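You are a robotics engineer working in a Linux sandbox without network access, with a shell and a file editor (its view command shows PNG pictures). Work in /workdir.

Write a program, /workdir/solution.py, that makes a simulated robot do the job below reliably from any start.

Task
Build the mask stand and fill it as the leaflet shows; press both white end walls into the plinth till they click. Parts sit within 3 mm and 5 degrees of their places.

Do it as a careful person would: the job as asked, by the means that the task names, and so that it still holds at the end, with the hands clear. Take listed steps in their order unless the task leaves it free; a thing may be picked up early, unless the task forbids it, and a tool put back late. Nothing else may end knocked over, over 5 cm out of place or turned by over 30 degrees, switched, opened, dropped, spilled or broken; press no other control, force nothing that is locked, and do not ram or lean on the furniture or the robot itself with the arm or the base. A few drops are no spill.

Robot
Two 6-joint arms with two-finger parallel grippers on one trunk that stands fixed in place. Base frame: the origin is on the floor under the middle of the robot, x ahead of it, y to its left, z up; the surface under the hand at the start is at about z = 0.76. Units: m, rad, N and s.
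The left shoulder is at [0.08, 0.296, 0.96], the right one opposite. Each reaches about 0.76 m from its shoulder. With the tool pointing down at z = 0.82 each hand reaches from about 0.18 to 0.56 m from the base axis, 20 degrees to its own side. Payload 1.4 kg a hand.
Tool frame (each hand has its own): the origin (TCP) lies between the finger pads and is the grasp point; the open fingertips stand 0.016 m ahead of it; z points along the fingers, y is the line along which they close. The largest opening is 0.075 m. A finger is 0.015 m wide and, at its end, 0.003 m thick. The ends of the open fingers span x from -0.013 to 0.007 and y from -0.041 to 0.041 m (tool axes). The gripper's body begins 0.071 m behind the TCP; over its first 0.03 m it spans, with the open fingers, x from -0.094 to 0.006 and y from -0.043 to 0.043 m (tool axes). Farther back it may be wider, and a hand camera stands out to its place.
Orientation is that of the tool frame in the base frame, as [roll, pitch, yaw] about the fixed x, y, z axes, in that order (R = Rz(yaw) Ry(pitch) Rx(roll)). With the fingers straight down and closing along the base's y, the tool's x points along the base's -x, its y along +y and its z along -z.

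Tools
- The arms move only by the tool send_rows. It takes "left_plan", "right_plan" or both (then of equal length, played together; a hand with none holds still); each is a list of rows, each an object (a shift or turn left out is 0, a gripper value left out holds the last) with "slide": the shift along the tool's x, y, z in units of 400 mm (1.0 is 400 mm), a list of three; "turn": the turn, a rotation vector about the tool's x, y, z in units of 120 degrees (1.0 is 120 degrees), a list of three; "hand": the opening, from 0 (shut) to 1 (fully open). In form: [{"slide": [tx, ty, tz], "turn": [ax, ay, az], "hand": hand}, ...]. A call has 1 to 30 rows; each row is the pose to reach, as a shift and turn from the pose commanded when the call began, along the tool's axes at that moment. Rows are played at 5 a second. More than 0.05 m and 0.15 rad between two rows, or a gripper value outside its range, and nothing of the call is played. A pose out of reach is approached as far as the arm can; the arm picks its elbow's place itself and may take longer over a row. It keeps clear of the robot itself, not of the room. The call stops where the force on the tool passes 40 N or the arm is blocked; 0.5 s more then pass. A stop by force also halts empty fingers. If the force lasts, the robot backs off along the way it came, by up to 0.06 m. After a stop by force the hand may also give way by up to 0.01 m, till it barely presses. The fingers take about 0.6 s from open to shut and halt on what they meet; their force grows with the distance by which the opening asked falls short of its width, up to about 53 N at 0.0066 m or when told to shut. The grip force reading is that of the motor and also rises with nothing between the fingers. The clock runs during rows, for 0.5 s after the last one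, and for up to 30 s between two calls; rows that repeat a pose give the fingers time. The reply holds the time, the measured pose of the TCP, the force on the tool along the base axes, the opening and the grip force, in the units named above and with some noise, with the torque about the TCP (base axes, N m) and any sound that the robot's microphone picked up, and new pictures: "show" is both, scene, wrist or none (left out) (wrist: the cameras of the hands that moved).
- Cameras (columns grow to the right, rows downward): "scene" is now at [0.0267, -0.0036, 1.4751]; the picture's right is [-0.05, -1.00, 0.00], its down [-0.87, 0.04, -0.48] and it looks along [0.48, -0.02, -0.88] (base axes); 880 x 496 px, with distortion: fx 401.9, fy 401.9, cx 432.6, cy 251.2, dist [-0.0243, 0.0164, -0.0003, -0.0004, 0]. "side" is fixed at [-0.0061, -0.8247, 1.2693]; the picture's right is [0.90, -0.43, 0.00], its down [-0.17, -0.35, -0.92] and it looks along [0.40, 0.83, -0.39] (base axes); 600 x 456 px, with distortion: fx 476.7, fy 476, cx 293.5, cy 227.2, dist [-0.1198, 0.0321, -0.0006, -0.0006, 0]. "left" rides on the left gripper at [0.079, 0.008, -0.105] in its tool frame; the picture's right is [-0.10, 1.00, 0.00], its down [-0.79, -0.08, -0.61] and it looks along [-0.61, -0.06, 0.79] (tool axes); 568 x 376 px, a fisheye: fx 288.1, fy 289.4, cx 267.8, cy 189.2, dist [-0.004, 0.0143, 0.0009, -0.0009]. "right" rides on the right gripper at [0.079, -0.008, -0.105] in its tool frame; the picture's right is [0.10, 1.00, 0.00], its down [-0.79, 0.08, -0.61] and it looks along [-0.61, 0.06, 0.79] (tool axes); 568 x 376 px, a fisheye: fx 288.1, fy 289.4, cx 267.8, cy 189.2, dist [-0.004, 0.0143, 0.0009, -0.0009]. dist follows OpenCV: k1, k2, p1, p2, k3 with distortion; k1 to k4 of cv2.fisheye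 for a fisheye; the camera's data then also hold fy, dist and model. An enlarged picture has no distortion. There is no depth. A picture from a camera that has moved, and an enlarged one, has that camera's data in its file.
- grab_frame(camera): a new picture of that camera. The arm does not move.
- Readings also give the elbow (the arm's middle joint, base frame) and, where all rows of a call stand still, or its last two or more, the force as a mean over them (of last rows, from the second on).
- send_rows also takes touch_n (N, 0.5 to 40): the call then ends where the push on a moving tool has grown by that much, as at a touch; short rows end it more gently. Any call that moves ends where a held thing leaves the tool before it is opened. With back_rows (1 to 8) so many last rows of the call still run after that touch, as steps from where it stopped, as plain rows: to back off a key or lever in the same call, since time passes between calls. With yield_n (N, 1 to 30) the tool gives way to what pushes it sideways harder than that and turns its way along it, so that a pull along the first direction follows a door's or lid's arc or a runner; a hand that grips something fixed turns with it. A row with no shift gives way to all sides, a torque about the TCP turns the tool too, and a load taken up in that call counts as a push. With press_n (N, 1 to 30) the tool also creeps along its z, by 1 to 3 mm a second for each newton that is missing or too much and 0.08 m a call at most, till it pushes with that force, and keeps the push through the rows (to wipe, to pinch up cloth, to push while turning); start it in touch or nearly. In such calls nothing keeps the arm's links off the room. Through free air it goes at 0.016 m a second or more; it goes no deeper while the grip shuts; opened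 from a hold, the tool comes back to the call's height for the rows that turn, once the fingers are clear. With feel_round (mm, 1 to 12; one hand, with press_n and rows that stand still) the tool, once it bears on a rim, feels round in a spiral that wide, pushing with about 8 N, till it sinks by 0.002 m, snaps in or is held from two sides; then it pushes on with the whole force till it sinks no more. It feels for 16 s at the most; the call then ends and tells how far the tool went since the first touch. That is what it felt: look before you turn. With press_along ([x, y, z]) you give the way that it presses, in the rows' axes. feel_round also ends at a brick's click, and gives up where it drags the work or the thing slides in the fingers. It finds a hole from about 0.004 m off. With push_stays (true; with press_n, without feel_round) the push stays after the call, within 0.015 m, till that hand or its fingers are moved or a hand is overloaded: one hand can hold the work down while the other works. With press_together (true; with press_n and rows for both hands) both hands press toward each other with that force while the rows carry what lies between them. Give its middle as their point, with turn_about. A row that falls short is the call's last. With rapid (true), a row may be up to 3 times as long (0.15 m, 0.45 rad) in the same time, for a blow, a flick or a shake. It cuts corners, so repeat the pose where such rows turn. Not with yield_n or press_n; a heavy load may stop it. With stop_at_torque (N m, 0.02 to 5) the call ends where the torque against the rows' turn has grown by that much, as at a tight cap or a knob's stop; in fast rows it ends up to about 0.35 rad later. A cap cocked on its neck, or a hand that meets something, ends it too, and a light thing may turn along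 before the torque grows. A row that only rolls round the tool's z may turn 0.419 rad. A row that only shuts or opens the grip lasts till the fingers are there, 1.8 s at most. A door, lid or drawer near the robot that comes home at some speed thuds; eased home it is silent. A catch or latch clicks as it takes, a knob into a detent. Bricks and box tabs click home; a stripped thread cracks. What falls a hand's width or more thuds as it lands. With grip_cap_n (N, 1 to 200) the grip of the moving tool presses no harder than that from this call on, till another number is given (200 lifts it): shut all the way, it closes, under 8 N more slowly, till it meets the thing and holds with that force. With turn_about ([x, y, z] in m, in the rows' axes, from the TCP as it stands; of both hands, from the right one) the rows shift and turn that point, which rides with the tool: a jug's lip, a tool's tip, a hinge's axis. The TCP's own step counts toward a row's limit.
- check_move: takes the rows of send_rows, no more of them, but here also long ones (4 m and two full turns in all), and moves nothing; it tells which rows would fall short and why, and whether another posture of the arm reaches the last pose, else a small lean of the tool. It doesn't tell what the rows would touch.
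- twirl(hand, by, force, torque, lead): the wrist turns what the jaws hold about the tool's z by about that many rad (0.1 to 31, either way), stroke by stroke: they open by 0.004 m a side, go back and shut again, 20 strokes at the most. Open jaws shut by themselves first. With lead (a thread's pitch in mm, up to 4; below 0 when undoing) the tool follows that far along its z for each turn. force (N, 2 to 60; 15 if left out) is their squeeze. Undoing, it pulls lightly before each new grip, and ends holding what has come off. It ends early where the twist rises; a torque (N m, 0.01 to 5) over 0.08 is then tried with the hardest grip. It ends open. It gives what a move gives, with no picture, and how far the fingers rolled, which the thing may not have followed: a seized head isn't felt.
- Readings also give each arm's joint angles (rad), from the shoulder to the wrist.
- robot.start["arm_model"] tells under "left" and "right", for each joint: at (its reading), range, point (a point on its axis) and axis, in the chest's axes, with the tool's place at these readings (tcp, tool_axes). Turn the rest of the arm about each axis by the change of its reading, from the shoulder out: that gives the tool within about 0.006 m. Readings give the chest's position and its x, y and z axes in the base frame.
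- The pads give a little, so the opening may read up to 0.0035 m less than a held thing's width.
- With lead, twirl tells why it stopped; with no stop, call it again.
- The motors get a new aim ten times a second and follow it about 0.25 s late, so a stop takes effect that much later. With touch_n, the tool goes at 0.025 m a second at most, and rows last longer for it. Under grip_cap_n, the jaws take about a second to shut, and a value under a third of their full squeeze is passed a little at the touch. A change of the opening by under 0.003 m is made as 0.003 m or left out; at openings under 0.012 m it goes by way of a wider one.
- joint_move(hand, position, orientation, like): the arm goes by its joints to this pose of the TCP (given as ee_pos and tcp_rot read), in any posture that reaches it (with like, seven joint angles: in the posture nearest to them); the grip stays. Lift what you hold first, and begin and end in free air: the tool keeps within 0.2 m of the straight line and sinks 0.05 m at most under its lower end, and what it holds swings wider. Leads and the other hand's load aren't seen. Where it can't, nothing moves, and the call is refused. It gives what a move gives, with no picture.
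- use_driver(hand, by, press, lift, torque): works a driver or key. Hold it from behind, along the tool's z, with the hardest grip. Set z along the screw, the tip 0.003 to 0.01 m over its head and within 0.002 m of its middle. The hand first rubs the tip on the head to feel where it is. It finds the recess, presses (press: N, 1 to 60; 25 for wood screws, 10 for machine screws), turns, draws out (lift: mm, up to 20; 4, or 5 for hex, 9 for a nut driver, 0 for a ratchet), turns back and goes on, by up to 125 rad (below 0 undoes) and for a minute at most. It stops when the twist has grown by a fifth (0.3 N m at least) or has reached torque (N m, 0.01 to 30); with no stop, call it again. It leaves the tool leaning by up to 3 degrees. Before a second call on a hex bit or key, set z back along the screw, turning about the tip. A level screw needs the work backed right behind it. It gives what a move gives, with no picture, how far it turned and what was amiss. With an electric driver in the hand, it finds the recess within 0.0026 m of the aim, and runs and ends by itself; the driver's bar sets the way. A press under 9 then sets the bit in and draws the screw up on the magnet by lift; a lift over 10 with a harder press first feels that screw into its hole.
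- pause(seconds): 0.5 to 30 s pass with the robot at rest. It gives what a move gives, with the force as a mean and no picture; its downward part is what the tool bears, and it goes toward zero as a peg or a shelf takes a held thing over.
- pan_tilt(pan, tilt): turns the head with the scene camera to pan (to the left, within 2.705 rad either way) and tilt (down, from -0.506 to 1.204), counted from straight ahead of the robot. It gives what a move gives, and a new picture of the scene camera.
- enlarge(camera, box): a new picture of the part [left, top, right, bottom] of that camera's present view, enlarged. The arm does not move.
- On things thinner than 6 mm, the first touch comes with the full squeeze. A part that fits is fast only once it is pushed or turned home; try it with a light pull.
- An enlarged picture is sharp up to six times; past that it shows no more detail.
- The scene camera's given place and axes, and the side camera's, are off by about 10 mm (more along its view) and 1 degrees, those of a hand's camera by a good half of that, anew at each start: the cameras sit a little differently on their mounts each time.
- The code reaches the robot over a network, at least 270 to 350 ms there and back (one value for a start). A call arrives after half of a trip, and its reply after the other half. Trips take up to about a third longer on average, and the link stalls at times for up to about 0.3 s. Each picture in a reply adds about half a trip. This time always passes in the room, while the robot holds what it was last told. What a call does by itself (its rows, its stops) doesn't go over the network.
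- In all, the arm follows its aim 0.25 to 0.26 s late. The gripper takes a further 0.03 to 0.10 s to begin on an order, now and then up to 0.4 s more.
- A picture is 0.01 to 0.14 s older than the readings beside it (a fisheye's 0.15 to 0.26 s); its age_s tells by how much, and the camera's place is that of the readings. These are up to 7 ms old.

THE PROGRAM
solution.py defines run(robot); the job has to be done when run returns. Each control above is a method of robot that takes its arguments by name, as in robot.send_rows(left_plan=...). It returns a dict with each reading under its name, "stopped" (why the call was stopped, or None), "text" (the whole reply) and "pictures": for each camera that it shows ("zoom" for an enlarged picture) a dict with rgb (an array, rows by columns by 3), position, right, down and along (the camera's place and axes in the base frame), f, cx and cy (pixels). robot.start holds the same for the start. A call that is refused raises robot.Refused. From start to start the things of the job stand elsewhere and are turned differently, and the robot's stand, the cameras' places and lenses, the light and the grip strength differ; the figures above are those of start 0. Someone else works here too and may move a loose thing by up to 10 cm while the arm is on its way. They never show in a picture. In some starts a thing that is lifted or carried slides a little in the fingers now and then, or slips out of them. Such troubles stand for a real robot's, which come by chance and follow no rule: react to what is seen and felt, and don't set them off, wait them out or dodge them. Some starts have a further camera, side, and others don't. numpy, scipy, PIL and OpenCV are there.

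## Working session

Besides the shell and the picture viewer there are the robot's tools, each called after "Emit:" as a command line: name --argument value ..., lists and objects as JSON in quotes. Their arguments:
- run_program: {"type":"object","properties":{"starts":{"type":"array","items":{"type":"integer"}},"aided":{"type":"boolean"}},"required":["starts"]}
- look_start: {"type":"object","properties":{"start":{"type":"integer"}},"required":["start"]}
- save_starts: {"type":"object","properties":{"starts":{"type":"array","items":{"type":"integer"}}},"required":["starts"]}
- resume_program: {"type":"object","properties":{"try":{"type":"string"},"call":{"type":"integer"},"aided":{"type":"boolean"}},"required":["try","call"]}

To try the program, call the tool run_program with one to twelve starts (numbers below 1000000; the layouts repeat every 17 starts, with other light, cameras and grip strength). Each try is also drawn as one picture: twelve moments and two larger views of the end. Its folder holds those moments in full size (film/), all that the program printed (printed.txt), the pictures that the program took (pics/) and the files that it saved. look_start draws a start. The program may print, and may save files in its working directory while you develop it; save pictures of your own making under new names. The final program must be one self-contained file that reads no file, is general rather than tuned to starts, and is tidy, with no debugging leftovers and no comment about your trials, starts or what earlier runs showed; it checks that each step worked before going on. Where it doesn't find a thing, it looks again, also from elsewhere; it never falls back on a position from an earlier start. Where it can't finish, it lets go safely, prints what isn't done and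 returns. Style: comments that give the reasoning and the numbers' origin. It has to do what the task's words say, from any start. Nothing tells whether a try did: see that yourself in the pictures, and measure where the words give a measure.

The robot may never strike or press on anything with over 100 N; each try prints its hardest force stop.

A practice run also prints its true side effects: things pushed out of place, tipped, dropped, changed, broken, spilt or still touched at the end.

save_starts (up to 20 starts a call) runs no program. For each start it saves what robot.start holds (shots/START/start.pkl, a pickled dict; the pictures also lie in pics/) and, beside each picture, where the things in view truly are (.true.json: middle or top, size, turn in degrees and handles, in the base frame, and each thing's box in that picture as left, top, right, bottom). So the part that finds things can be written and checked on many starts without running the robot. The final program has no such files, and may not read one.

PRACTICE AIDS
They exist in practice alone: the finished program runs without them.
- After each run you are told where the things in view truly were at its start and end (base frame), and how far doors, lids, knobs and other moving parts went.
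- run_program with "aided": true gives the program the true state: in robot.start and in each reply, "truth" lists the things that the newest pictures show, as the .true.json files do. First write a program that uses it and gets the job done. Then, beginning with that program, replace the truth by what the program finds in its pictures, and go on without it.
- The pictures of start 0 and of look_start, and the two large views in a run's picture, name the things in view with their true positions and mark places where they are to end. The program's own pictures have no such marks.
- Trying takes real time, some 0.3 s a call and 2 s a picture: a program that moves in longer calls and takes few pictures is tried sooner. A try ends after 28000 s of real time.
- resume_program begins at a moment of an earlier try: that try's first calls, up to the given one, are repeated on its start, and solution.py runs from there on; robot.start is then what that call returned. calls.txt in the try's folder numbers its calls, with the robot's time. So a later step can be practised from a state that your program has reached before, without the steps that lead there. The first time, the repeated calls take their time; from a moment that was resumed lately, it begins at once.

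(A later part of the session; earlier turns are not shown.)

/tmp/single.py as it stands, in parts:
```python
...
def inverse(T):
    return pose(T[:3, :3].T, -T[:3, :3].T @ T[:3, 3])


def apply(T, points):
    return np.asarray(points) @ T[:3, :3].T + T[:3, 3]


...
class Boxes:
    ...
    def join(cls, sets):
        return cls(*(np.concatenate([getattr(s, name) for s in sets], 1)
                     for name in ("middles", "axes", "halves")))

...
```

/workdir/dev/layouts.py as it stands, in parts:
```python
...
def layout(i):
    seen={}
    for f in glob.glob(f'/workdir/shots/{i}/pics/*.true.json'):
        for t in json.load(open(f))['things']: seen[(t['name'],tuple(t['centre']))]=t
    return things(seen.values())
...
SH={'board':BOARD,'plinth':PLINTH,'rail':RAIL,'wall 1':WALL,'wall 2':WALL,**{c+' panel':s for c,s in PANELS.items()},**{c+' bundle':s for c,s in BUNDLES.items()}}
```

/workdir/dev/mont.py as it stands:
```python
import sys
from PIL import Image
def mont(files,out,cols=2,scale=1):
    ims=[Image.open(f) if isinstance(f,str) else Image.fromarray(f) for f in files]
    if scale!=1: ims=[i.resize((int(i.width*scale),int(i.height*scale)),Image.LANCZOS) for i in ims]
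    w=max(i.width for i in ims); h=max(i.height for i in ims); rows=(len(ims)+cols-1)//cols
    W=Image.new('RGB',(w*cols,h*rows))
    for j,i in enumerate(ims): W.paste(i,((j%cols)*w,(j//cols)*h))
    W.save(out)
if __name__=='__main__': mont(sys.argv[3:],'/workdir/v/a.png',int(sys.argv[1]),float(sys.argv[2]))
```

```bash
cd /workdir; cat src/10_geometry.py src/20_kinematics.py src/50_clearance.py src/60_arm.py
```

```text
import re
from collections import Counter, namedtuple
from contextlib import suppress
from functools import cached_property
from itertools import pairwise, product

import cv2
import numpy as np
from scipy.sparse.csgraph import shortest_path
from scipy.spatial.transform import Rotation

# ------------------------------------------------------------------ poses
# A pose is a 4 x 4 matrix. Lengths are in metres; MM and DEG make small
# figures readable.

MM = 0.001
DEG = np.pi / 180
X, Y, Z = np.eye(3)


def turn(vector):
    """The rotation matrix of a rotation vector."""
    return cv2.Rodrigues(np.array(vector, float))[0]


def turn_vector(R):
    return Rotation.from_matrix(R[:3, :3]).as_rotvec()


def pose(R=np.eye(3), p=(0, 0, 0)):
    T = np.eye(4)
    T[:3, :3], T[:3, 3] = R[:3, :3], p
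    return T


def at(x=0.0, y=0.0, z=0.0):
    return pose(p=(x, y, z))


def spin(axis, angle):
    return pose(turn(np.asarray(axis) * angle))


def turned_about(point, axis, angle):
    return at(*point) @ spin(axis, angle) @ at(*-point)


def inverse(T):
    return pose(T[:3, :3].T, -T[:3, :3].T @ T[:3, 3])


def apply(T, points):
    return np.asarray(points) @ T[:3, :3].T + T[:3, 3]


def unit(v):
    return v / (np.linalg.norm(v, axis=-1, keepdims=True) + 1e-12)


def shifted(T, by):
    return pose(T, T[:3, 3] + by)


def nudged(T, step):
    """T shifted by step[:3] and turned about its own origin by step[3:]."""
    return pose(turn(step[3:]) @ T[:3, :3], T[:3, 3] + step[:3])


def gap(A, B):
    """The step that nudges A into B."""
    return np.r_[B[:3, 3] - A[:3, 3], turn_vector(B[:3, :3] @ A[:3, :3].T)]


def apart(A, B):
    """Distance and angle between two poses."""
    step = gap(A, B)
    return np.linalg.norm(step[:3]), np.linalg.norm(step[3:])


def line(A, B, shift, angle):
    """Poses from A (left out) to B, at most this shift and angle apart."""
    far, turned = apart(A, B)
    count = max(1, int(np.ceil(max(far / shift, turned / angle) - 1e-9)))
    step = gap(A, B)
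    return [nudged(A, step * k / count) for k in range(1, count + 1)]


def heading(v):
    return np.arctan2(v[1], v[0])


def wrapped(angle):
    return (angle + np.pi) % (2 * np.pi) - np.pi


def angle_about(axis, a, b):
    """The signed angle from a to b (rows of vectors) about an axis."""
    return np.arctan2(np.sum(np.cross(a, b) * axis, -1), np.sum(a * b, -1))


def rotated(v, axis, angle):
    """Rodrigues' formula for rows of vectors, axes and angles."""
    c, s = np.cos(angle)[..., None], np.sin(angle)[..., None]
    along = np.sum(axis * v, -1, keepdims=True) * axis
    return along + (v - along) * c + np.cross(axis, v) * s


# Fingers straight down, closing along y, the hand's camera toward the robot.
DOWN = pose(np.diag([-1.0, 1.0, -1.0]))
HALF_TURN = spin(Z, np.pi)


# ------------------------------------------------------------- kinematics

class Chain:
    """The joints of one arm, as robot.start["arm_model"] gives them.

    A swivel carries three parallel hinges (shoulder, elbow, wrist), then come
    a sideways hinge and the roll, whose axes cross. So the joint angles of a
    tool pose follow in closed form, for many poses at once.
    """

    USED = [0, 1, 3, 4, 5, 6]  # the model's third joint is a locked dummy

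    def __init__(self, model, chest):
        self.rest = np.array(model["at"])[self.USED]
        self.limits = np.array(model["range"])[self.USED]
        self.points = apply(chest, np.array(model["point"])[self.USED])
        self.axes = unit(np.array(model["axis"])[self.USED] @ chest[:3, :3].T)
        axes = Rotation.from_matrix(np.array(model["tool_axes"]).T)
        self.tool = chest @ pose(axes.as_matrix(), model["tcp"])
        self.shoulder = self.points[1]
        roll, axis = self.points[5], self.axes[5]
        self.cross = roll + axis * ((self.points[4] - roll) @ axis)
        self.cross_in_tool = apply(inverse(self.tool), self.cross)

    def forward(self, q):
        """The tool's pose for each row of joint angles."""
        T = self.tool
        turns = (np.reshape(q, (-1, 6)) - self.rest).T
        for point, axis, angle in zip(self.points[::-1], self.axes[::-1],
                                      turns[::-1]):
            step = np.tile(np.eye(4), (len(angle), 1, 1))
            step[:, :3, :3] = Rotation.from_rotvec(np.outer(angle, axis)).as_matrix()
            step[:, :3, 3] = point - step[:, :3, :3] @ point
            T = step @ T
        return T

    def jacobian(self, q):
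        """How the tool is nudged by a turn of each joint."""
        here, *there = self.forward(q + 1e-4 * np.eye(7, 6, -1))
        return np.array([gap(here, T) for T in there]).T / 1e-4

    def solve(self, poses):
        """Joint angles, and the places of elbow, wrist and axis crossing."""
        T = np.asarray(poses).reshape(-1, 4, 4)
        swivel, hinge = self.axes[0], self.axes[1]
        base, shoulder, elbow, wrist = self.points[:4]
        level = np.array([1.0, 1.0, 0.0])
        cross = T[:, :3, 3] + T[:, :3, :3] @ self.cross_in_tool
        q0 = angle_about(swivel, (self.cross - base) * level,
                         (cross - base) * level)
        # Everything else is worked out with the swivel turned back.
        ahead = rotated(T[:, :3, 2], swivel, -q0)
        side = rotated(T[:, :3, 0], swivel, -q0)
        aim = base + rotated(cross - base, swivel, -q0)
        pitch = angle_about(hinge, np.cross(hinge, self.tool[:3, 2]),
                            np.cross(hinge, ahead))
        aim = aim - rotated(self.cross - wrist, hinge, pitch) - shoulder
        upper, fore = elbow - shoulder, wrist - elbow
        a, b = np.linalg.norm(upper), np.linalg.norm(fore)
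        cosine = (np.sum(aim ** 2, 1) - a * a - b * b) / (2 * a * b)
        bend = angle_about(hinge, upper, fore)
        q2 = np.sign(bend) * np.arccos(np.clip(cosine, -1, 1)) - bend
        q1 = angle_about(hinge, upper + rotated(fore, hinge, q2), aim)
        q3 = wrapped(pitch - q1 - q2)
        sideways = rotated(self.axes[4], hinge, pitch)
        q4 = angle_about(sideways, rotated(self.tool[:3, 2], hinge, pitch),
                         ahead)
        rolled = rotated(rotated(self.tool[:3, 0], hinge, pitch), sideways, q4)
        q5 = angle_about(ahead * np.sign(self.axes[5] @ self.tool[:3, 2]),
                         rolled, side)
        signs = np.r_[1, np.sign(self.axes[1:4] @ hinge), 1, 1]
        q = self.rest + np.stack([q0, q1, q2, q3, q4, q5], 1) * signs
        q[:, 5] = wrapped(q[:, 5])
        links = [shoulder + rotated(upper, hinge, q1), shoulder + aim]
        links = [base + rotated(p - base, swivel, q0) for p in links]
        return q, np.stack(links + [cross], 1)

    def spare(self, q):
        """The least distance (rad) to a joint's limit; below 0 out of reach.
        A nearly straight elbow follows badly, so that counts as a limit too."""
        slack = np.minimum(q - self.limits[:, 0], self.limits[:, 1] - q)
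        return np.minimum(slack.min(1), q[:, 2] - 0.45)


# -------------------------------------------------------------- clearance

def corners_of(boxes):
    return np.array(boxes, float).reshape(-1, 3, 2).transpose(0, 2, 1) * MM


# The hand in its tool frame (mm), taken from pictures of it: the carriage and
# the motor, and the camera with its strut.
HAND_BODY = corners_of([(-94, 6, -45, 45, -92, -71), (-76, -12, -32, 32, -195, -92)])
HAND_CAMERA = corners_of([(-12, 75, -11, 11, -129, -116), (68, 104, -22, 22, -132, -97)])
# The table; and the robot's mast, trunk, crossbeam and arm bases, as far as
# its own guard keeps the hands away from them.
FIXTURES = corners_of([(TABLE_EDGE / MM, 1500, -1500, 1500, 700, TABLE_Z / MM),
                       (-60, 90, -70, 70, 0, 1600), (-60, 120, -130, 130, 0, 1000),
                       (-60, 100, -300, 300, 0, 900),
                       (0, 125, 265, 335, 0, 1000), (0, 125, -335, -265, 0, 1000)])


def finger_boxes(opening):
    """The two wedge-shaped fingers, in steps."""
    half = opening / 2 / MM
    steps = ((8, 16, -9, 3.5), (0, 8, -14, 5), (-12, 0, -20, 7), (-26, -12, -28, 13),
             (-41, -26, -42, 20), (-56, -41, -65, 25), (-71, -56, -90, 28))
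    return corners_of([(x0, 7, *sorted((s * half, s * (half + thick))), z0, z1)
                       for s in (-1, 1) for z0, z1, x0, thick in steps])


def hand_boxes(opening):
    return np.vstack([finger_boxes(opening), HAND_BODY, HAND_CAMERA])


class Boxes:
    """Oriented boxes: for each of several moments, the same set of them."""

    def __init__(self, middles, axes, halves):
        self.middles, self.axes = middles, axes
        self.halves = np.broadcast_to(halves, middles.shape)

    @classmethod
    def riding(cls, poses, corners):
        """Boxes (low and high corner) that ride with each of the poses."""
        T = np.asarray(poses).reshape(-1, 4, 4)
        corners = np.asarray(corners).reshape(-1, 2, 3)
        middles = corners.mean(1) @ T[:, :3, :3].transpose(0, 2, 1)
        axes = np.repeat(T[:, None, :3, :3], len(corners), 1)
        return cls(middles + T[:, None, :3, 3], axes,
                   (corners[:, 1] - corners[:, 0]) / 2)

    @classmethod
    def join(cls, sets):
        return cls(*(np.concatenate([getattr(s, name) for s in sets], 1)
                     for name in ("middles", "axes", "halves")))

    def clearance(self, fixed, enough=0.04):
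        """For each moment, the least gap to a fixed set of boxes, by the
        separating-axis test. Gaps over `enough` aren't told apart."""
        least = np.full(len(self.middles), enough)
        between = fixed.middles[0] - self.middles[:, :, None]
        local = np.einsum("nabi,bij->nabj", between, fixed.axes[0])
        rough = (np.linalg.norm(np.maximum(abs(local) - fixed.halves[0], 0), axis=3)
                 - np.linalg.norm(self.halves, axis=2)[..., None])
        n, a, b = np.nonzero(rough < enough)
        A = self.axes[n, a].transpose(0, 2, 1)
        B = fixed.axes[0, b].transpose(0, 2, 1)
        crossed = np.cross(A[:, :, None], B[:, None]).reshape(-1, 9, 3)
        ways = unit(np.concatenate([A, B, crossed], 1))
        gaps = abs(ways @ between[n, a, b, :, None])
        for axes, halves in ((A, self.halves[n, a]), (B, fixed.halves[0, b])):
            gaps -= abs(ways @ axes.transpose(0, 2, 1)) @ halves[..., None]
        gaps[np.linalg.norm(ways, axis=2) < 0.5] = -1
        np.minimum.at(least, n, gaps.max((1, 2), initial=-1))
        return least

    def crossed(self, points, eye):
        """As crossed_boxes, for the boxes of the first moment."""
        local = np.einsum("bpi,bij->bpj", np.vstack([eye, points])
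                          - self.middles[0, :, None], self.axes[0])
        ends = np.stack([-self.halves[0], self.halves[0]], 1)
        return crossed_boxes(ends, local[:, 1:], local[:, :1])


# ---------------------------------------------------------------- the arms

class Trouble(Exception):
    """A step did not work out."""


class Listener:
    """The robot's controls, with an ear for the walls' catches: each takes
    with a snap and springs with a pop."""

    def __init__(self, robot):
        self.controls, self.start = robot, robot.start
        self.sounds = []  # those since the list was last cleared
        self.latched = 0  # how many catches hold

    def call(self, control, **arguments):
        try:
            reply = getattr(self.controls, control)(**arguments)
        except self.controls.Refused as refusal:
            raise Trouble(f"{control} was refused ({refusal})") from refusal
        for sound in re.findall("snap|pop", " ".join(re.findall("heard: (.*)", reply["text"]))):
            self.sounds.append(sound)
            self.latched = np.clip(self.latched + (1 if sound == "snap" else -1), 0, 2)
        return reply


class Calibration:
    """Where the hand truly is, given its readings.

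    The readings err by millimetres and degrees. The hand's camera shows the
    true pose; a shift of the base, offsets of the joints and a shift of the
    tool are fitted to all that it has shown.
    """

    SPREAD = np.r_[np.array([12, 12, 3]) * MM, np.array([0.3, 0.3, 1]) * DEG,
                   np.array([1, 1, 1, 2, 2, 3]) * DEG,
                   np.ones(3) * 2 * MM, np.ones(3) * 1.5 * DEG]
    NOISE = np.r_[np.ones(3) * 1.5 * MM, np.ones(3) * 0.35 * DEG]

    def __init__(self, chain):
        self.chain = chain
        self.held, self.pull = np.diag(self.SPREAD ** -2), np.zeros(18)
        self.base, self.offsets, self.tool = np.eye(4), np.zeros(6), np.eye(4)

    def hands(self, q):
        return self.base @ self.chain.forward(q + self.offsets) @ self.tool

    def solve(self, hands):
        """As Chain.solve, for true poses of the hand."""
        q, links = self.chain.solve(inverse(self.base) @ hands
                                    @ inverse(self.tool))
        return q - self.offsets, apply(self.base, links)

    def slopes(self, q):
        T = self.chain.forward(q)[0]
        base = np.eye(6)
        base[:3, 3:] = np.cross(T[:3, 3], np.eye(3))
        return np.c_[base, self.chain.jacobian(q), np.kron(np.eye(2), T[:3, :3])]

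    def learn(self, q, hand):
        A = self.slopes(q) / self.NOISE[:, None]
        known = np.linalg.solve(self.held, self.pull)
        miss = gap(self.hands(q)[0], hand) / self.NOISE
        self.held += A.T @ A
        self.pull += A.T @ (miss + A @ known)
        base, self.offsets, tool = np.linalg.solve(self.held, self.pull).reshape(3, 6)
        self.base, self.tool = nudged(np.eye(4), base), nudged(np.eye(4), tool)

    def doubt(self, q):
        """How many millimetres and degrees the estimate may be off."""
        A = self.slopes(q)
        spread = np.sqrt(np.diag(A @ np.linalg.solve(self.held, A.T))
                         + self.NOISE ** 2)
        return spread[:3].max() / MM, spread[3:].max() / DEG


class Arm:
    """One arm, moved by true poses of its hand."""

    # Friction lets each joint rest this far (rad) either side of its aim. A
    # tremor of twice that, fading out, leaves the tool within half a
    # millimetre. Shoulder and elbow swing against each other to keep it small.
    TREMOR = np.array([4.5, 12, -10.5, 13, 9, 8]) * 1e-3
    FADE = np.linspace(2.4, 0.8, 10)
    STIFFNESS = np.array([80.0, 80, 80, 10, 10, 10])  # N m per rad
    WIDEST = 75 * MM

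    def __init__(self, robot, side):
        self.robot, self.side = robot, side
        start = robot.start
        chest = pose(np.array(start["chest axes"]).T, start["chest position"])
        self.chain = Chain(start["arm_model"][side], chest)
        self.calibration = Calibration(self.chain)
        self.note(start)
        self.given_mount = inverse(self.read) @ camera_pose(start["pictures"][side])
        self.mount, self.mount_match = self.given_mount, 0.0
        self.camera = Body(side + " camera")
        self.order = self.read      # the pose last commanded
        self.adrift = True          # ... which is only a guess at times
        self.sag = np.zeros(6)      # aim less reading of the joints, at rest
        self.leftover = np.zeros(6)  # what the calibration misses just here
        self.load = self.grip = None  # the held part, and the hand in its frame
        self.width = 0.0            # of the part, between the fingers
        self.play_room = 0.0        # how far each finger may open from it

    def note(self, reply):
        self.reply = reply
        angles = Rotation.from_euler("xyz", reply[self.side + "_tcp_rot"])
        self.read = pose(angles.as_matrix(), reply[self.side + "_ee_pos"])
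        self.q = self.chain.solve(self.read)[0][0]
        self.opening = reply[self.side + "_gripper_width"]

    @property
    def hand(self):
        return nudged(self.calibration.hands(self.q)[0], self.leftover)

    def holds(self):
        """Whether the fingers stand as far apart as the load is wide there.
        The pads give by up to 3.5 mm."""
        return max(self.width - 5 * MM, 0.4 * MM) < self.opening < self.width + 4 * MM

    def saw_hand_at(self, hand, surely):
        if surely:
            self.calibration.learn(self.q, hand)
        self.leftover = gap(self.calibration.hands(self.q)[0], hand)

    def joints(self, hands):
        return self.calibration.solve(
            np.array([nudged(T, -self.leftover) for T in hands]))[0]

    def spare(self, hands):
        return self.chain.spare(self.calibration.solve(np.asarray(hands))[0])

    def bend(self, force, point):
        """How far each joint, and with them a point that rides with the hand,
        yields to a force on that point. To push with a force, the joints'
        aims have to lead by just as much."""
        q = self.q + self.calibration.offsets
        J, tool = self.chain.jacobian(q), self.calibration.base @ self.chain.forward(q)[0]
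        J = J[:3] + np.cross(J[3:].T, point - tool[:3, 3]).T
        turns = force @ J / self.STIFFNESS
        return turns, turns @ J.T

    def boxes(self, hands, opening, as_read=False):
        """The arm from the middle of its upper link on, at each pose of the
        hand: where it truly is, or else where its readings put it."""
        hands = np.reshape(hands, (-1, 4, 4))
        q, links = self.calibration.solve(hands)
        if as_read:
            hands = self.chain.forward(q)
            links = self.chain.solve(hands)[1]
        elbow, wrist, cross = links.transpose(1, 0, 2)
        hinge = unit(np.cross(Z, cross - self.chain.points[0]))
        # The wrist's link runs 0.0735 m down and 0.04 m back to the crossing;
        # the sideways hinge's motor sticks out 0.1 m ahead of that.
        outward = rotated(unit(wrist - cross), hinge,
                          np.array(90 * DEG + np.arctan2(0.04, 0.0735)))
        links = (((self.chain.shoulder + elbow) / 2, elbow, 0.04),
                 (elbow, wrist, 0.036), (wrist, cross, 0.04),
                 (cross, cross + 0.07 * outward, 0.034))
        sets = [Boxes.riding(hands, hand_boxes(opening))]
        for start, end, half in links:
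            along = unit(end - start)
            axes = np.stack([along, hinge, np.cross(along, hinge)], 2)
            halves = np.full(start.shape, half)
            halves[:, 0] = np.linalg.norm(end - start, axis=1) / 2 + 0.8 * half
            sets.append(Boxes((start + end)[:, None] / 2, axes[:, None],
                              halves[:, None]))
        return Boxes.join(sets)

    def gap_to(self, hands, other, there, opening):
        """The least gap to the other arm with its hand there. The robot's own
        guard goes by the readings, and stops the arms where these boxes
        overlap by about 10 mm; so that gap counts too."""
        return min(self.boxes(hands, opening, as_read).clearance(
            other.boxes(there, opening, as_read)).min() + 0.01 * as_read
            for as_read in (False, True))

    def play(self, aims, opening=None, **options):
        """Send rows of joint aims."""
        low, high = self.chain.limits.T
        orders = []
        for T in self.chain.forward(np.clip(aims, low + 0.004, high - 0.004)):
            orders += line(([self.order] + orders)[-1], T, 0.048, 0.145)
        for first in range(0, len(orders), 30):
            rows = []
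            for T in orders[first:first + 30]:
                step = inverse(self.order) @ T
                rows.append({"slide": (step[:3, 3] / 0.4).tolist(),
                             "turn": (turn_vector(step) / (120 * DEG)).tolist()})
                if opening is not None:
                    rows[-1]["hand"] = float(np.clip(opening / self.WIDEST, 0, 1))
            self.note(self.robot.call("send_rows", **{self.side + "_plan": rows}, **options))
            self.order = T
            if self.load:
                self.load.T = self.hand @ inverse(self.grip)
            if self.reply["stopped"] or "out of reach" in self.reply["text"]:
                self.order, self.adrift = self.read, True
                raise Trouble(f"the {self.side} arm was stopped: "
                              f"{self.reply['stopped'] or 'out of reach'}")

    def regain(self):
        """Make the commanded pose known again, by an order in the base frame.
        That is refused next to the other arm; the guess has to do there."""
        q = np.clip(self.q + self.sag, *(self.chain.limits + [0.02, -0.02]).T)
        T = self.chain.forward(q)[0]
        angles = Rotation.from_matrix(T[:3, :3]).as_euler("xyz")
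        with suppress(Trouble):
            self.note(self.robot.call(
                "joint_move", hand=self.side, position=T[:3, 3].tolist(),
                orientation=angles.tolist(), like=np.insert(q, 2, 0).tolist()))
            self.adrift = bool(self.reply["stopped"])
            self.order = self.read if self.adrift else T

    def follow(self, q, tremor=0.0, free=True, **options):
        """Go through joint angles, trembling on the way if asked, and settle
        at the last. If that is in free air, the sag is noted."""
        sizes = np.r_[np.full(len(q), tremor), self.FADE, 0]
        sizes *= (-1) ** np.arange(len(sizes))[::-1]
        q = np.vstack([q] + [q[-1]] * (len(self.FADE) + 1))
        self.play(q + self.sag + np.outer(sizes, self.TREMOR), **options)
        if free:
            self.sag += 0.45 * np.clip(q[-1] - self.q, -0.02, 0.02)

    def creep(self, q, start=None):
        """Go through joint angles with no tremor, which would shake what the
        hand touches. Instead, each moving joint's aim leads by its friction.
        A hand that is pushing starts from its aim, not from where it is."""
        way = np.vstack([self.q if start is None else start, q, q[-1], q[-1]])
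        lead = np.clip((way[3:] - way[:-3]) / 0.004, -1, 1) * abs(self.TREMOR)
        self.play(np.vstack([q + lead, q[-1] + lead[-1]]) + self.sag)

    def glide(self, goal, pace=0.012, **options):
        """Move the hand along a straight line, so many metres to a row."""
        hands = line(self.hand, goal, pace, pace * 4)
        if self.spare(hands).min() < -0.01:
            raise Trouble(f"the {self.side} arm can't reach that far")
        self.follow(self.joints(hands), **options)

    def set_opening(self, opening, **options):
        aim = self.chain.solve(self.order)[0]
        self.play(np.repeat(aim, 3, 0), opening, **options)
```

```bash
cd /workdir; cat src/80_grips.py; cat dev/lib.py dev/ev.sh dev/ed.py; ls runs | tail -30
```

```text
# ------------------------------------------------------------------- grips

REACH_MARGIN = 0.09  # rad; the sag and the tremor need about half of it
# A finger seen from the side, in millimetres along the tool's x and z.
FINGER_SIDE = np.vstack([np.linspace(a, b, 20) for a, b in pairwise(
    [(7, 0, -12), (7, 0, 16), (-4, 0, 16), (-13, 0, 7), (-20, 0, -12)])]) * MM

# Ways to hold a part: the hand's poses in the part's frame and what each of
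# them costs, the part's width between the fingers, and the most play that
# these can have on either side.
Grips = namedtuple("Grips", "holds costs width play")


def face_grips(shape, edges, depths, pitch, slants):
    """Grips on a part's two faces over some of its edges (0 is the top, 180
    the foot), so many millimetres deep and apart. The hand may slant within
    the part's plane."""
    holds, costs = [], []
    for edge in edges:
        frame = at(*shape.middle) @ spin(X, edge * DEG)
        _, long, high = abs(frame[:3, :3]) @ shape.size / 2 / MM
        end = (round(long) - 15) // pitch * pitch
        for y, depth, slant, side in product(range(-end, end + 1, pitch), depths,
                                             slants, (-90, 90)):
            if depth < 2 * high - 20:
                holds.append(frame @ at(0, y * MM, (high - depth) * MM)
                             @ spin(X, slant * DEG) @ spin(Z, side * DEG) @ DOWN)
                costs.append((slant / 45) ** 2 + (y / 60) ** 2 + ((depth - 18) / 25) ** 2)
    holds, costs = np.array(holds), np.array(costs)
    hand = Boxes.riding(holds, np.vstack([HAND_BODY, HAND_CAMERA]))
    clear = hand.clearance(Boxes.riding(at(), shape.bounds), 0.01) > 5 * MM
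    return Grips(holds[clear], costs[clear], shape.size[0], 0.012)


def flat_grips(part):
    """Pinches on the edges of a part that lies flat, with the fingertips 1 mm
    above its underside: across its height, or with one finger in a notch."""
    shape, thick = part.shape, part.shape.size[0]
    down = -np.sign(part.T[2, 0]) * X
    # Each pinch: its spots (y, z in mm), its axis, width and play, and the way
    # along z to the floor of its notch, which the finger stops 2 mm short of.
    pinches = [([(y, shape.middle[2] / MM) for y in range(-75, 76, 15)],
                Z, shape.size[2], 0.008, 0)]
    if shape is RAIL:
        pinches.append(([(-111.8, 9), (111.8, 9)], Y, 12.4 * MM, 5 * MM, 1))
    if shape is WALL:
        pinches.append(([(-31.3, 122), (31.3, 122)], Y, 49.4 * MM, 4 * MM, -1))
    for spots, axis, width, play, inward in pinches:
        holds, costs = [], []
        for (y, z), side, slant in product(spots, (-1, 1), range(-60, 61, 2)):
            R = np.c_[np.cross(side * axis, down), side * axis, down] @ turn(Y * slant * DEG)
            finger = FINGER_SIDE @ R.T
            depths = finger @ down
            touching = finger[depths > depths.max() - thick]
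            aside = (inward * (touching[:, 2] * inward).max() * Z if inward
                     else touching[:, 1].mean() * Y)
            holds.append(pose(R, np.array([0, y, z]) * MM - aside
                              + down * (thick / 2 - MM - depths.max())))
            # A thin part swings in the fingers unless it is held near its middle.
            costs.append((slant / 45) ** 2 + abs(y) * MM / (5 * thick))
        if width < Arm.WIDEST:
            yield Grips(np.array(holds), np.array(costs), width,
                        min(play, (Arm.WIDEST - width) / 2))


def awkwardness(arm, hands, opening, obstacles, least_gap=1.5 * MM, margin=REACH_MARGIN):
    """A cost for each pose of the hand, which grows as it nears the arm's
    limits or an obstacle, and is infinite where it comes too near."""
    spare = arm.spare(hands)
    cost = np.full(len(hands), np.inf)
    can = np.flatnonzero(spare > margin)
    for some in np.array_split(can, len(can) // 200 + 1):
        if len(some):
            room = arm.boxes(hands[some], opening).clearance(obstacles, 0.02) / MM
            tight = np.where(room > 1, 4 / np.maximum(room, 1), 5 - room)
            cost[some] = np.where(room * MM > least_gap, 0.07 / spare[some] + tight, np.inf)
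    return cost


def roomiest_opening(hand, width, obstacles, play=0.012):
    """The opening at which the fingers keep farthest both from the part
    between them and from all round it. (Under 12 mm they open wider first.)"""
    plays = np.minimum(np.array([4, 6, 8, 10, 12]) * MM, play)
    openings = np.clip(width + 2 * plays, 0.014, Arm.WIDEST)
    rooms = [Boxes.riding(hand, finger_boxes(opening)).clearance(obstacles)[0]
             for opening in openings]
    return openings[np.argmax(np.minimum(plays, rooms))]


def way_out(arm, hand, opening, obstacles, far):
    """A pose from which the fingers can come in straight, and to which they
    can leave: back along the tool, straight up, or something in between. At
    the end of the arm's reach, a shorter way has to do."""
    for share in (1, 0.7, 0.45):
        ends = [shifted(hand, share * far * unit(up * Z - (1 - up) * hand[:3, 2]))
                for up in (0, 0.35, 0.7, 1)]
        costs = [awkwardness(arm, np.array(line(hand, end, 0.01, 1)), opening,
                             obstacles, -1, 0.04).sum() for end in ends]
        if min(costs) < np.inf:
            break
    return ends[np.argmin(costs)]


def leaning(holds, degrees):
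    """The same grips with the hand leaning across the part's plane."""
    closings = spin(Y, degrees * DEG) @ holds
    closings[..., :3, 3] = holds[..., :3, 3]
    return closings


def tipped(part, degrees):
    """The pose of a standing part once it is tipped onto an edge of its foot."""
    return part.T @ turned_about(np.sign(degrees) * part.shape.high[0] * X, Y, degrees * DEG)


class Plan:
    """What it costs either hand to take a part, to pass it on and to place
    it. Where one hand takes it well and the other places it well, or where
    it has to be taken by its edges, it goes from hand to hand."""

    HANDOVER = 2.0  # about what a grip at a slant of 60 degrees costs

    def __init__(self, bench, part, failures=0):
        self.bench, self.part, self.failures = bench, part, failures
        self.obstacles = {arm: bench.obstacles(arm, [part], parked=True) for arm in bench.arms}
        # Where the hand doesn't fit between the walls, a panel may be let go a
        # little early: it is deep in its grooves by then, and slides home.
        self.places = list(product([part.place] + [part.place @ HALF_TURN] * part.either_way,
                                   (0, 0.015, 0.03) if part in bench.panels else (0,)))
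        self.fine = face_grips(part.shape, [0], (-1, 4, 12, 22, 35), 15, range(-70, 71, 10))
        self.coarse = face_grips(part.shape, [0], (12, 22, 35), 30, range(-60, 61, 20))
        self.between = face_grips(part.shape, (0, 90, 180, 270), [22], 30, range(-40, 41, 20))

    def summed(self, arm, stops, **limits):
        """Half the awkwardness of each grip over some stops of the hand."""
        costs = np.zeros(len(stops[0][0]))
        for hands, opening in stops:
            can = np.isfinite(costs)
            if can.any():
                costs[can] += awkwardness(arm, hands[can], opening,
                                          self.obstacles[arm], **limits) / 2
        return costs

    def placing(self, arm, holds, **limits):
        """The cost of each grip for each way that the part may be placed."""
        part = self.part
        return np.array([drop / 0.025 + self.summed(arm, [
            (at(z=z) @ self.bench.plinth.T @ place @ holds, part.shape.size[0] + 0.006)
            for z in (drop, part.entry / 2, part.entry + 0.02)], **limits)
            for place, drop in self.places])

    def taking(self, arm, grips, lean=0, lift=0.0):
        hands = at(z=lift) @ self.part.T @ leaning(grips.holds, lean)
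        # Inside the stand the fingers have little room to open.
        play = min(grips.play, 0.004 if self.bench.on_plinth(self.part) else 0.008)
        lifted = at(z=lift + 0.025) @ tipped(self.part, lean) @ grips.holds
        costs = self.summed(arm, [(hands, grips.width + 2 * play), (lifted, grips.width)],
                            least_gap=-MM if lift else 1.5 * MM)
        if lean:
            # The more the hand leans, the deeper the far finger has to get hold.
            room = self.part.shape.high[1:] - abs(grips.holds[:, 1:3, 3])
            costs[(room < np.array([25, 0.85 * abs(lean)]) * MM).any(1)] = np.inf
        # After failures, chance has a say, so that the same grip isn't tried for ever.
        return costs + (lean / 15) ** 2 + self.bench.rng.random(len(hands)) * self.failures / 2

    @cached_property
    def finishing(self):
        return {arm: self.fine.costs + self.placing(arm, self.fine.holds).min(0)
                for arm in self.bench.arms}

    def passing(self, hold, width, options):
        """The cost of going on by each of the other hand's options (grips and
        their costs), next to a hand that holds the part so."""
        holds, costs = options
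        there = Boxes.riding(hold, hand_boxes(width + 0.016))
        room = np.minimum(*(Boxes.riding(holds @ at(z=-back), hand_boxes(
            self.fine.width + 0.024)).clearance(there) for back in (0, 0.05)))
        return self.HANDOVER + costs + np.where(room > 0.015, 0.01 / room.clip(0.015), np.inf)

    @cached_property
    def options(self):
        """For each arm, grips in which it may be handed the part, and the cost
        from there on: first those to hand it back from, then those to place it."""
        last, options = {}, {}
        for arm, costs in self.finishing.items():
            best = np.argsort(costs)[:120]
            last[arm] = self.fine.holds[best], costs[best]
        for arm, (holds, costs) in last.items():
            back = [self.passing(hold, self.fine.width, last[self.bench.other(arm)]).min()
                    for hold in self.between.holds] + self.between.costs / 2
            options[arm] = np.vstack([self.between.holds, holds]), np.r_[back, costs]
        return options

    def first_grip(self):
        """The arm that is to take the part, the set of grips, the one to use
        and the lean of the hand as it comes. A bundle is free to rock, so a
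        hand that has to lean to reach it can tip it into line."""
        part, bench = self.part, self.bench
        stands = part.T[2, 2] > 0.7
        leans = (0, -12, 12, -24, 24, -36, 36) if part in bench.bundles else (0,)
        least, choice = np.inf, None
        for arm, lean in product(bench.arms if stands else [], leans[:3]):
            costs = self.finishing[arm] + self.taking(arm, self.fine, lean)
            if costs.min() < least:
                least, choice = costs.min(), (arm, self.fine, self.fine.holds[costs.argmin()], lean)
        for grips, arm, lean in product([self.coarse] if stands else flat_grips(part),
                                        bench.arms if least > self.HANDOVER + 1 else [], leans):
            # The floor has to be touched, so clearance is judged a bit above.
            costs = self.taking(arm, grips, lean, 0 if stands else 0.006)
            costs += grips.costs * (0.2 if stands else 0.5)
            for k in np.argsort(costs):
                if costs[k] + self.HANDOVER + 1 >= least:
                    break
                cost = costs[k] + self.passing(grips.holds[k], grips.width,
                                               self.options[bench.other(arm)]).min()
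                if cost < least:
                    least, choice = cost, (arm, grips, grips.holds[k], lean)
        print("plan", part.name, "%.1f" % least)
        if not choice:
            raise Trouble(f"no hand can take the {part.name} to its place")
        return choice

    def meeting(self, giver):
        """The other hand's grip, and a pose of the part in the free space over
        the board at which both arms have reach to spare and keep apart; or None."""
        bench, part, taker = self.bench, self.part, self.bench.other(giver)
        holds = self.options[taker][0]
        costs = self.passing(giver.grip, giver.width, self.options[taker])
        poses = np.tile(np.eye(4), (30000, 1, 1))
        poses[:, :3, :3] = Rotation.random(len(poses), random_state=bench.rng).as_matrix()
        poses[:, :3, 3] = bench.rng.uniform((0.3, -0.15, 0.98), (0.5, 0.15, 1.1), (len(poses), 3))
        poses = poses @ at(*-part.shape.middle)
        for k in np.argsort(costs)[:min(12, np.isfinite(costs).sum())]:
            hands = [(arm, poses @ grip @ at(z=-back)) for back in (0, 0.065)
                     for arm, grip in ((giver, giver.grip), (taker, holds[k]))]
            spare = np.min([arm.spare(T) for arm, T in hands], 0)
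            # Hands that point down keep the board in their cameras' view.
            ease = np.where(spare > 0.2, 0.3 / spare.clip(0.2), np.inf) + sum(
                T[:, 2, 2] for _, T in hands[:2])
            for n in np.argsort(ease)[:min(400, np.isfinite(ease).sum())]:
                boxes = [arm.boxes(T[n], 0.05) for arm, T in hands]
                boxes.append(Boxes.riding(poses[n], part.shape.bounds))
                if (Boxes.join(boxes).clearance(self.obstacles[giver])[0] > 0.03
                        and taker.gap_to([T[n] for _, T in hands[1::2]],
                                         giver, hands[0][1][n], 0.05) > 0.012):
                    return holds[k], poses[n]
        return None
import pickle,glob,json,sys,os,time
from PIL import Image
def load(*names):
    for f in sorted(glob.glob('/workdir/src/*.py')):
        if not names or os.path.basename(f)[:2] in names: exec(compile(open(f).read(),f,'exec'),globals())
def campose(p): return pose(Rotation.from_matrix(np.stack([p['right'],p['down'],p['along']],1)).as_matrix(),p['position'])
def readpic(f):
    p=json.load(open(f[:-4]+'.json')); p['rgb']=np.array(Image.open(f).convert('RGB')); return p
def draw(view,bodies,solids=None,scale=1):
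    im=cv2.resize(view.rgb.astype(np.uint8),None,fx=scale,fy=scale,interpolation=cv2.INTER_CUBIC)
    placed=[(b.shape,b.T) for b in (solids or bodies)]
    for b in bodies:
        m=Marks(view,b,placed)
        if not len(m): continue
        o,s=m.edges(3); sure=match(o,s,np.zeros(len(m)),1.0)[1]
        for p,k in zip(m.pixels,sure):
            cv2.circle(im,tuple((((p+0.5)*scale-0.5)*16).astype(int)),int(14),(0,255,0) if k>0.4 else (255,0,0),-1,cv2.LINE_AA,4)
    return im
from mont import mont
#!/bin/bash
# events of a run, on one line
for r in "$@"; do echo "--- $r"; grep -v "^[0-9]\|\] look\|^cand\|checkpoint\|^touch\|^push" /workdir/runs/$r/log.txt | python3 -c "
import sys,re
o=[]
for l in sys.stdin:
    l=' '.join(l.split())
    v=[float(x) for x in re.findall(r'-?\d[\d.]*',l)]
    if l.startswith(('dip','in ')): l='%s%.0f'%(l[0],min(v[2],v[5]) if l[0]=='d' else max(v[2],v[5]))
    if l.startswith('stage'): l='s%.0f/%.0f'%((v[4]+v[7])/2,v[1])
    if l=='drop 0': continue
    if l.startswith('seat'): l='S(%.2f: %.1f %.1f %.1f|%.1f)'%(*v[1:5],max(map(abs,v[5:])))
    l=l.replace('heard: ','').replace('; the commanded pose is now the measured one','').replace('== t=','\n ').replace(\"'\",'')
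    if 'trouble' in l and 'was stopped' in l: continue
    o.append(l)
print(' '.join(o))" | cut -c1-${W:-400}; done
def sub(path, old, new, count=1):
    path='/workdir/src/'+path; s=open(path).read()
    assert old in s, (path, old[:60])
    open(path,'w').write(s.replace(old,new,count))
def between(path,a,b,new):
    path='/workdir/src/'+path; s=open(path).read(); i=s.index(a); j=s.index(b,i) if b else len(s)
    open(path,'w').write(s[:i]+new+s[j:])
045_start104
045_start105
045_start108
045_start109
045_start111
045_start112
045_start113
045_start115
045_start116
045_start117
045_start134
046_start117
047_start117
048_start117
049_start117
050_start117
051_start113
052_start136
053_start138
053_start139
053_start140
053_start141
053_start142
053_start144
053_start145
053_start147
053_start148
053_start149
053_start151
053_start152
```

```bash
cd /workdir; cat dev/t55.py; echo ------; grep -l identify dev/*.py; ls runs/053_start140 | head -20; ls runs/053_start140/pics | head; head -30 runs/053_start140/calls.txt; cat dev/layouts.py
```

```text
from shim import *
import glob,re
rows={}
seen=set()
for f in sorted(glob.glob('/workdir/runs/0[3-5]*/log.txt')):
    st=int(f.split('start')[1].split('/')[0]); txt=open(f).read()
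    if 'cand plinth' not in txt.split('checkpoint')[0] or st in seen: continue
    seen.add(st)
    L=layouts.layout(st%17); c={}
    for m in re.finditer(r'cand ([a-z ]+) (\d+) ([\d.]+) (-?\d+) ([\d.]+) \[([^\]]*)\]',txt.split('checkpoint')[0]):
        c.setdefault(m[1],[]).append((int(m[2]),float(m[3]),float(m[4]),float(m[5]),np.array(m[6].split(),float)*MM))
    off=c['plinth'][0][4]-L['plinth'][:3,3]; off[2]=0
    for n,cs in c.items():
        if n in('plinth','board','leaflet'): continue
        tr=[L[k] for k in (['wall 1','wall 2'] if 'wall' in n else ['rail'] if 'rail' in n else [n])]
        for k,s,o,h,p in cs:
            if not(k>45 and s>.6 and h>.3 and o>28): continue
            d=min(np.linalg.norm(p-off-T[:3,3]) for T in tr)
            loc=apply(inverse(L['board']),p-off); beyond=(abs(loc[:2])-BOARD.high[:2]).max()
            rows.setdefault(n,[]).append((st,d,beyond,k,s,o,h,o*s*h))
print(len(seen))
for n,r in rows.items():
    r=np.array(r); t=r[r[:,1]<.02]; f=r[r[:,1]>.11]
    print(n,'true merit min/med %.0f %.0f'%(t[:,7].min(),np.median(t[:,7])),'count min',t[:,3].min(),'false n',len(f))
    for x in f[np.argsort(-f[:,7])][:5]: print('    st %d beyond %.3f count %d %.2f %.0f %.2f merit %.0f'%(x[0],*x[2:]),'true',t[t[:,0]==x[0]][:,7].round())
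    on=f[f[:,2]<0]
    for x in on[np.argsort(-on[:,7])][:3]: print('    ON st %d beyond %.3f count %d %.2f %.0f %.2f merit %.0f'%(x[0],*x[2:]),'true',t[t[:,0]==x[0]][:,7].round())
------
dev/s5.py
dev/single_v1.py
dev/t46.py
dev/t47.py
calls.txt
cp_015.pkl
cp_017.pkl
cp_034.pkl
cp_040.pkl
cp_044.pkl
cp_048.pkl
cp_052.pkl
film
film.png
log.txt
looks.txt
o010.jpg
o015.jpg
o021.jpg
o023.jpg
o028.jpg
pics
printed.txt
solution.py
000_left.json
000_left.png
000_right.json
000_right.png
000_scene.json
000_scene.png
000_side.json
000_side.png
008_zoom.json
008_zoom.png
1 0.9 s joint_move
2 5.6 s send_rows
3 6.7 s joint_move
4 13.6 s send_rows
5 15.3 s send_rows
6 15.8 s enlarge
7 22.5 s enlarge
8 50.9 s send_rows
9 51.3 s enlarge
10 52.4 s enlarge
11 60.0 s send_rows
12 66.8 s send_rows
13 67.9 s send_rows
14 68.4 s enlarge
15 69.4 s enlarge
16 77.0 s send_rows
17 77.4 s enlarge
18 78.1 s enlarge
19 85.0 s send_rows
20 85.4 s enlarge
21 86.2 s enlarge
22 91.2 s send_rows
23 91.5 s enlarge
24 93.7 s send_rows
25 95.3 s pause
26 99.6 s send_rows
27 100.0 s enlarge
28 101.2 s enlarge
29 109.3 s send_rows
30 114.9 s send_rows
from lib import *
def truth_pose(t,shape):
    # part frame: x thickness, y length
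    yaw=t['yaw']*DEG+(0 if 'wall' in t['name'] else 90*DEG)
    R=spin(Z,yaw)
    if t['tilt']>5:
        if R[0,0]<0: R=spin(Z,yaw+np.pi)
        R=R@spin(Y,t['tilt']*DEG)
    return at(*t['centre'])@R@at(*-shape.middle)
def layout(i):
    seen={}
    for f in glob.glob(f'/workdir/shots/{i}/pics/*.true.json'):
        for t in json.load(open(f))['things']: seen[(t['name'],tuple(t['centre']))]=t
    return things(seen.values())
def things(ts):
    out={}; walls=[]
    for t in ts:
        n=t['name']
        if n=='grey parts board': out['board']=at(t['centre'][0],t['centre'][1],0.7705)
        elif n=='mask stand plinth': out['plinth']=truth_pose(t,PLINTH)
        elif n=='header rail': out['rail']=truth_pose(t,RAIL)
        elif n.endswith('panel'): out[n]=truth_pose(t,PANELS[n.split()[0]])
        elif n.endswith('bundle'): out[n.split()[0]+' bundle']=truth_pose(t,BUNDLES[n.split()[0]])
        elif 'wall' in n: walls.append(truth_pose(t,WALL))
    for k,w in enumerate(sorted(walls,key=lambda T:-T[1,3])): out[f'wall {k+1}']=w
    return out
SH={'board':BOARD,'plinth':PLINTH,'rail':RAIL,'wall 1':WALL,'wall 2':WALL,**{c+' panel':s for c,s in PANELS.items()},**{c+' bundle':s for c,s in BUNDLES.items()}}
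```

```bash
cd /workdir; cat dev/t47.py; echo; grep "^cand" runs/053_start140/log.txt | head -48; ls runs/053_start140/pics | head -20; python3 - <<'E'
import sys; sys.path.insert(0,'/workdir/dev')
from shim import *
for i in range(17):
    L=layouts.layout(i)
    print(i, ' '.join('%s(%.0f,%.0f)'%(k[:6]+k[-1],*(apply(inverse(L['board'])@T,layouts.SH[k].middle)[:2]/MM)) for k,T in L.items() if k in('wall 1','wall 2','rail','blue bundle','yellow bundle')))
E
```

```text
from shim import *
def one(d):
    try:
        b=restore(sorted(glob.glob(d+'/cp_*'))[0]); n=int(d.split('start')[1]); L=layouts.layout(n%17)
        if int(sorted(glob.glob(d+'/cp_*'))[0][-7:-4])>30: return None
        f=[f for f in sorted(glob.glob(d+'/pics/*zoom.png')) if Image.open(f).size[0]==880][1]
    except Exception as e: return None
    v=View(readpic(f),b.head); v.blockers=Boxes.riding(at(z=5),HAND_BODY); log=[]; lib.print=lambda *a:log.append(a)
    off=b.board.T@inverse(L['board'])
    for p in b.parts: p.carrier=None; p.T=None
    o=[]
    for p in b.panels+b.walls+b.bundles+[b.rail]:
        log.clear(); ok=identify(b,p,v)
        keys=['wall 1','wall 2'] if p in b.walls else ['rail' if p is b.rail else p.name]
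        if not ok: o.append('MISS '+p.name); continue
        e=min(np.linalg.norm(apply(p.T,p.shape.middle)-apply(off@L[k],p.shape.middle)) for k in keys)
        best=max((float(a[3].split()[1])*float(a[3].split()[0])*float(a[3].split()[2]) for a in log))
        o.append(('WRONG %s %.0f'%(p.name,e/MM) if e>.012 else '')+'%.0f'%best)
    return d.split('/')[-1]+' '+' '.join(o)
if __name__=='__main__':
    from multiprocessing import Pool
    ds={}
    for d in sorted(glob.glob('/workdir/runs/0[34]*')):
        if glob.glob(d+'/cp_0[012]*'): ds[d.split('start')[1]]=d
    print('\n'.join(x for x in Pool(2).map(one,list(ds.values()),1) if x))

cand plinth 110 0.97 175 0.92 [452.04  11.01 770.49]
cand board 360 0.76 113 0.65 [498.83  22.59 770.49]
cand leaflet 123 0.81 164 0.68 [763.12  28.69 761.16]
cand leaflet 96 0.62 95 0.68 [696.75  39.46 760.93]
cand leaflet 106 0.68 42 0.52 [992.12 232.2  760.67]
cand leaflet 101 0.68 6 0.80 [1034.66    8.88  760.71]
cand blue panel 58 0.84 55 0.64 [496.57 259.14 770.49]
cand orange panel 56 0.93 73 0.97 [441.23 259.46 770.5 ]
cand orange panel 82 0.83 72 0.80 [ 749.87 -263.89  759.88]
cand orange panel 81 0.75 65 0.73 [ 736.77 -269.97  773.02]
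cand green panel 54 0.93 52 0.55 [386.07 260.19 770.49]
cand left wall 124 0.85 51 0.91 [ 436.14 -168.94  770.49]
cand left wall 139 0.78 84 0.93 [ 435.28 -253.01  770.49]
cand left wall 66 0.76 62 0.88 [825.   248.11 760.52]
cand left wall 82 0.55 29 0.79 [795.24 229.06 763.94]
cand right wall 124 0.84 53 0.91 [ 436.17 -169.    770.49]
cand right wall 56 0.82 49 0.98 [820.66 246.01 768.69]
cand right wall 118 0.63 17 0.67 [785.09 234.77 759.72]
cand right wall 59 0.86 53 0.96 [847.81 251.55 764.06]
cand yellow bundle 65 0.91 48 0.71 [562.68 257.44 770.82]
cand blue bundle 91 0.79 47 0.64 [638.69 157.43 770.49]
cand header rail 115 0.97 78 0.94 [ 343.02 -151.08  770.48]
cand header rail 114 0.81 68 0.94 [ 342.81 -130.42  770.51]
cand header rail 119 0.76 57 0.93 [ 343.31 -178.08  770.49]
cand plinth 153 0.97 249 0.85 [456.8  105.94 770.5 ]
cand blue panel 68 0.84 57 0.57 [503.25 346.91 770.51]
cand orange panel 82 0.80 69 0.77 [ 752.76 -265.3   758.29]
cand orange panel 77 0.78 64 0.80 [ 739.26 -250.83  772.15]
cand green panel 63 0.87 43 0.58 [392.69 349.94 770.5 ]
cand yellow bundle 59 0.86 33 0.58 [566.11 346.9  770.52]
cand blue bundle 81 0.90 51 0.64 [640.35 245.11 770.51]
cand header rail 108 0.96 80 0.95 [336.09 -57.29 770.48]
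cand header rail 108 0.79 54 0.95 [336.73 -25.56 770.5 ]
cand header rail 91 0.92 47 0.96 [357.37 -72.92 768.61]
cand header rail 76 0.95 48 0.98 [355.33 -44.91 773.13]
000_left.json
000_left.png
000_right.json
000_right.png
000_scene.json
000_scene.png
000_side.json
000_side.png
008_zoom.json
008_zoom.png
009_zoom.json
009_zoom.png
013_zoom.json
013_zoom.png
014_zoom.json
014_zoom.png
020_zoom.json
020_zoom.png
021_zoom.json
021_zoom.png
0 yellowe(88,210) blue be(201,202) raill(146,-306) wall 11(-60,-190) wall 22(-44,-274)
1 yellowe(62,283) blue be(131,266) raill(111,0) wall 11(-60,-190) wall 22(-60,-275)
2 yellowe(152,14) blue be(138,293) raill(44,-314) wall 11(-60,-190) wall 22(-60,-275)
3 yellowe(80,26) blue be(143,294) raill(191,-93) wall 11(-60,-190) wall 22(-60,-275)
4 yellowe(58,235) blue be(138,137) raill(-154,-174) wall 11(-60,-190) wall 22(-60,-275)
5 yellowe(58,235) blue be(205,192) raill(105,-210) wall 11(-60,-190) wall 22(-60,-275)
6 yellowe(62,195) blue be(122,235) raill(88,-31) wall 11(-60,-190) wall 22(-60,-275)
7 yellowe(103,-56) blue be(138,220) raill(-5,-317) wall 11(-60,-190) wall 22(-32,-274)
8 yellowe(75,281) blue be(144,138) raill(188,-198) wall 11(-60,-190) wall 22(-60,-275)
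9 yellowe(138,0) blue be(147,209) raill(76,-160) wall 11(-60,-190) wall 22(-60,-275)
10 yellowe(58,235) blue be(146,133) raill(-140,-204) wall 11(-60,-190) wall 22(-60,-275)
11 yellowe(61,289) blue be(122,235) raill(183,-114) wall 11(-60,-190) wall 22(-60,-275)
12 yellowe(197,41) blue be(84,238) raill(192,-201) wall 11(-60,-190) wall 22(-60,-275)
13 yellowe(82,214) blue be(205,241) raill(48,-278) wall 11(-60,-190) wall 22(-60,-275)
14 yellowe(135,288) blue be(124,100) raill(44,-313) wall 11(-60,-190) wall 22(-32,-274)
15 yellowe(193,50) blue be(139,325) raill(20,-338) wall 11(-60,-190) wall 22(-60,-275)
16 yellowe(58,235) blue be(224,292) raill(197,-232) wall 11(-60,-190) wall 22(-60,-275)
```

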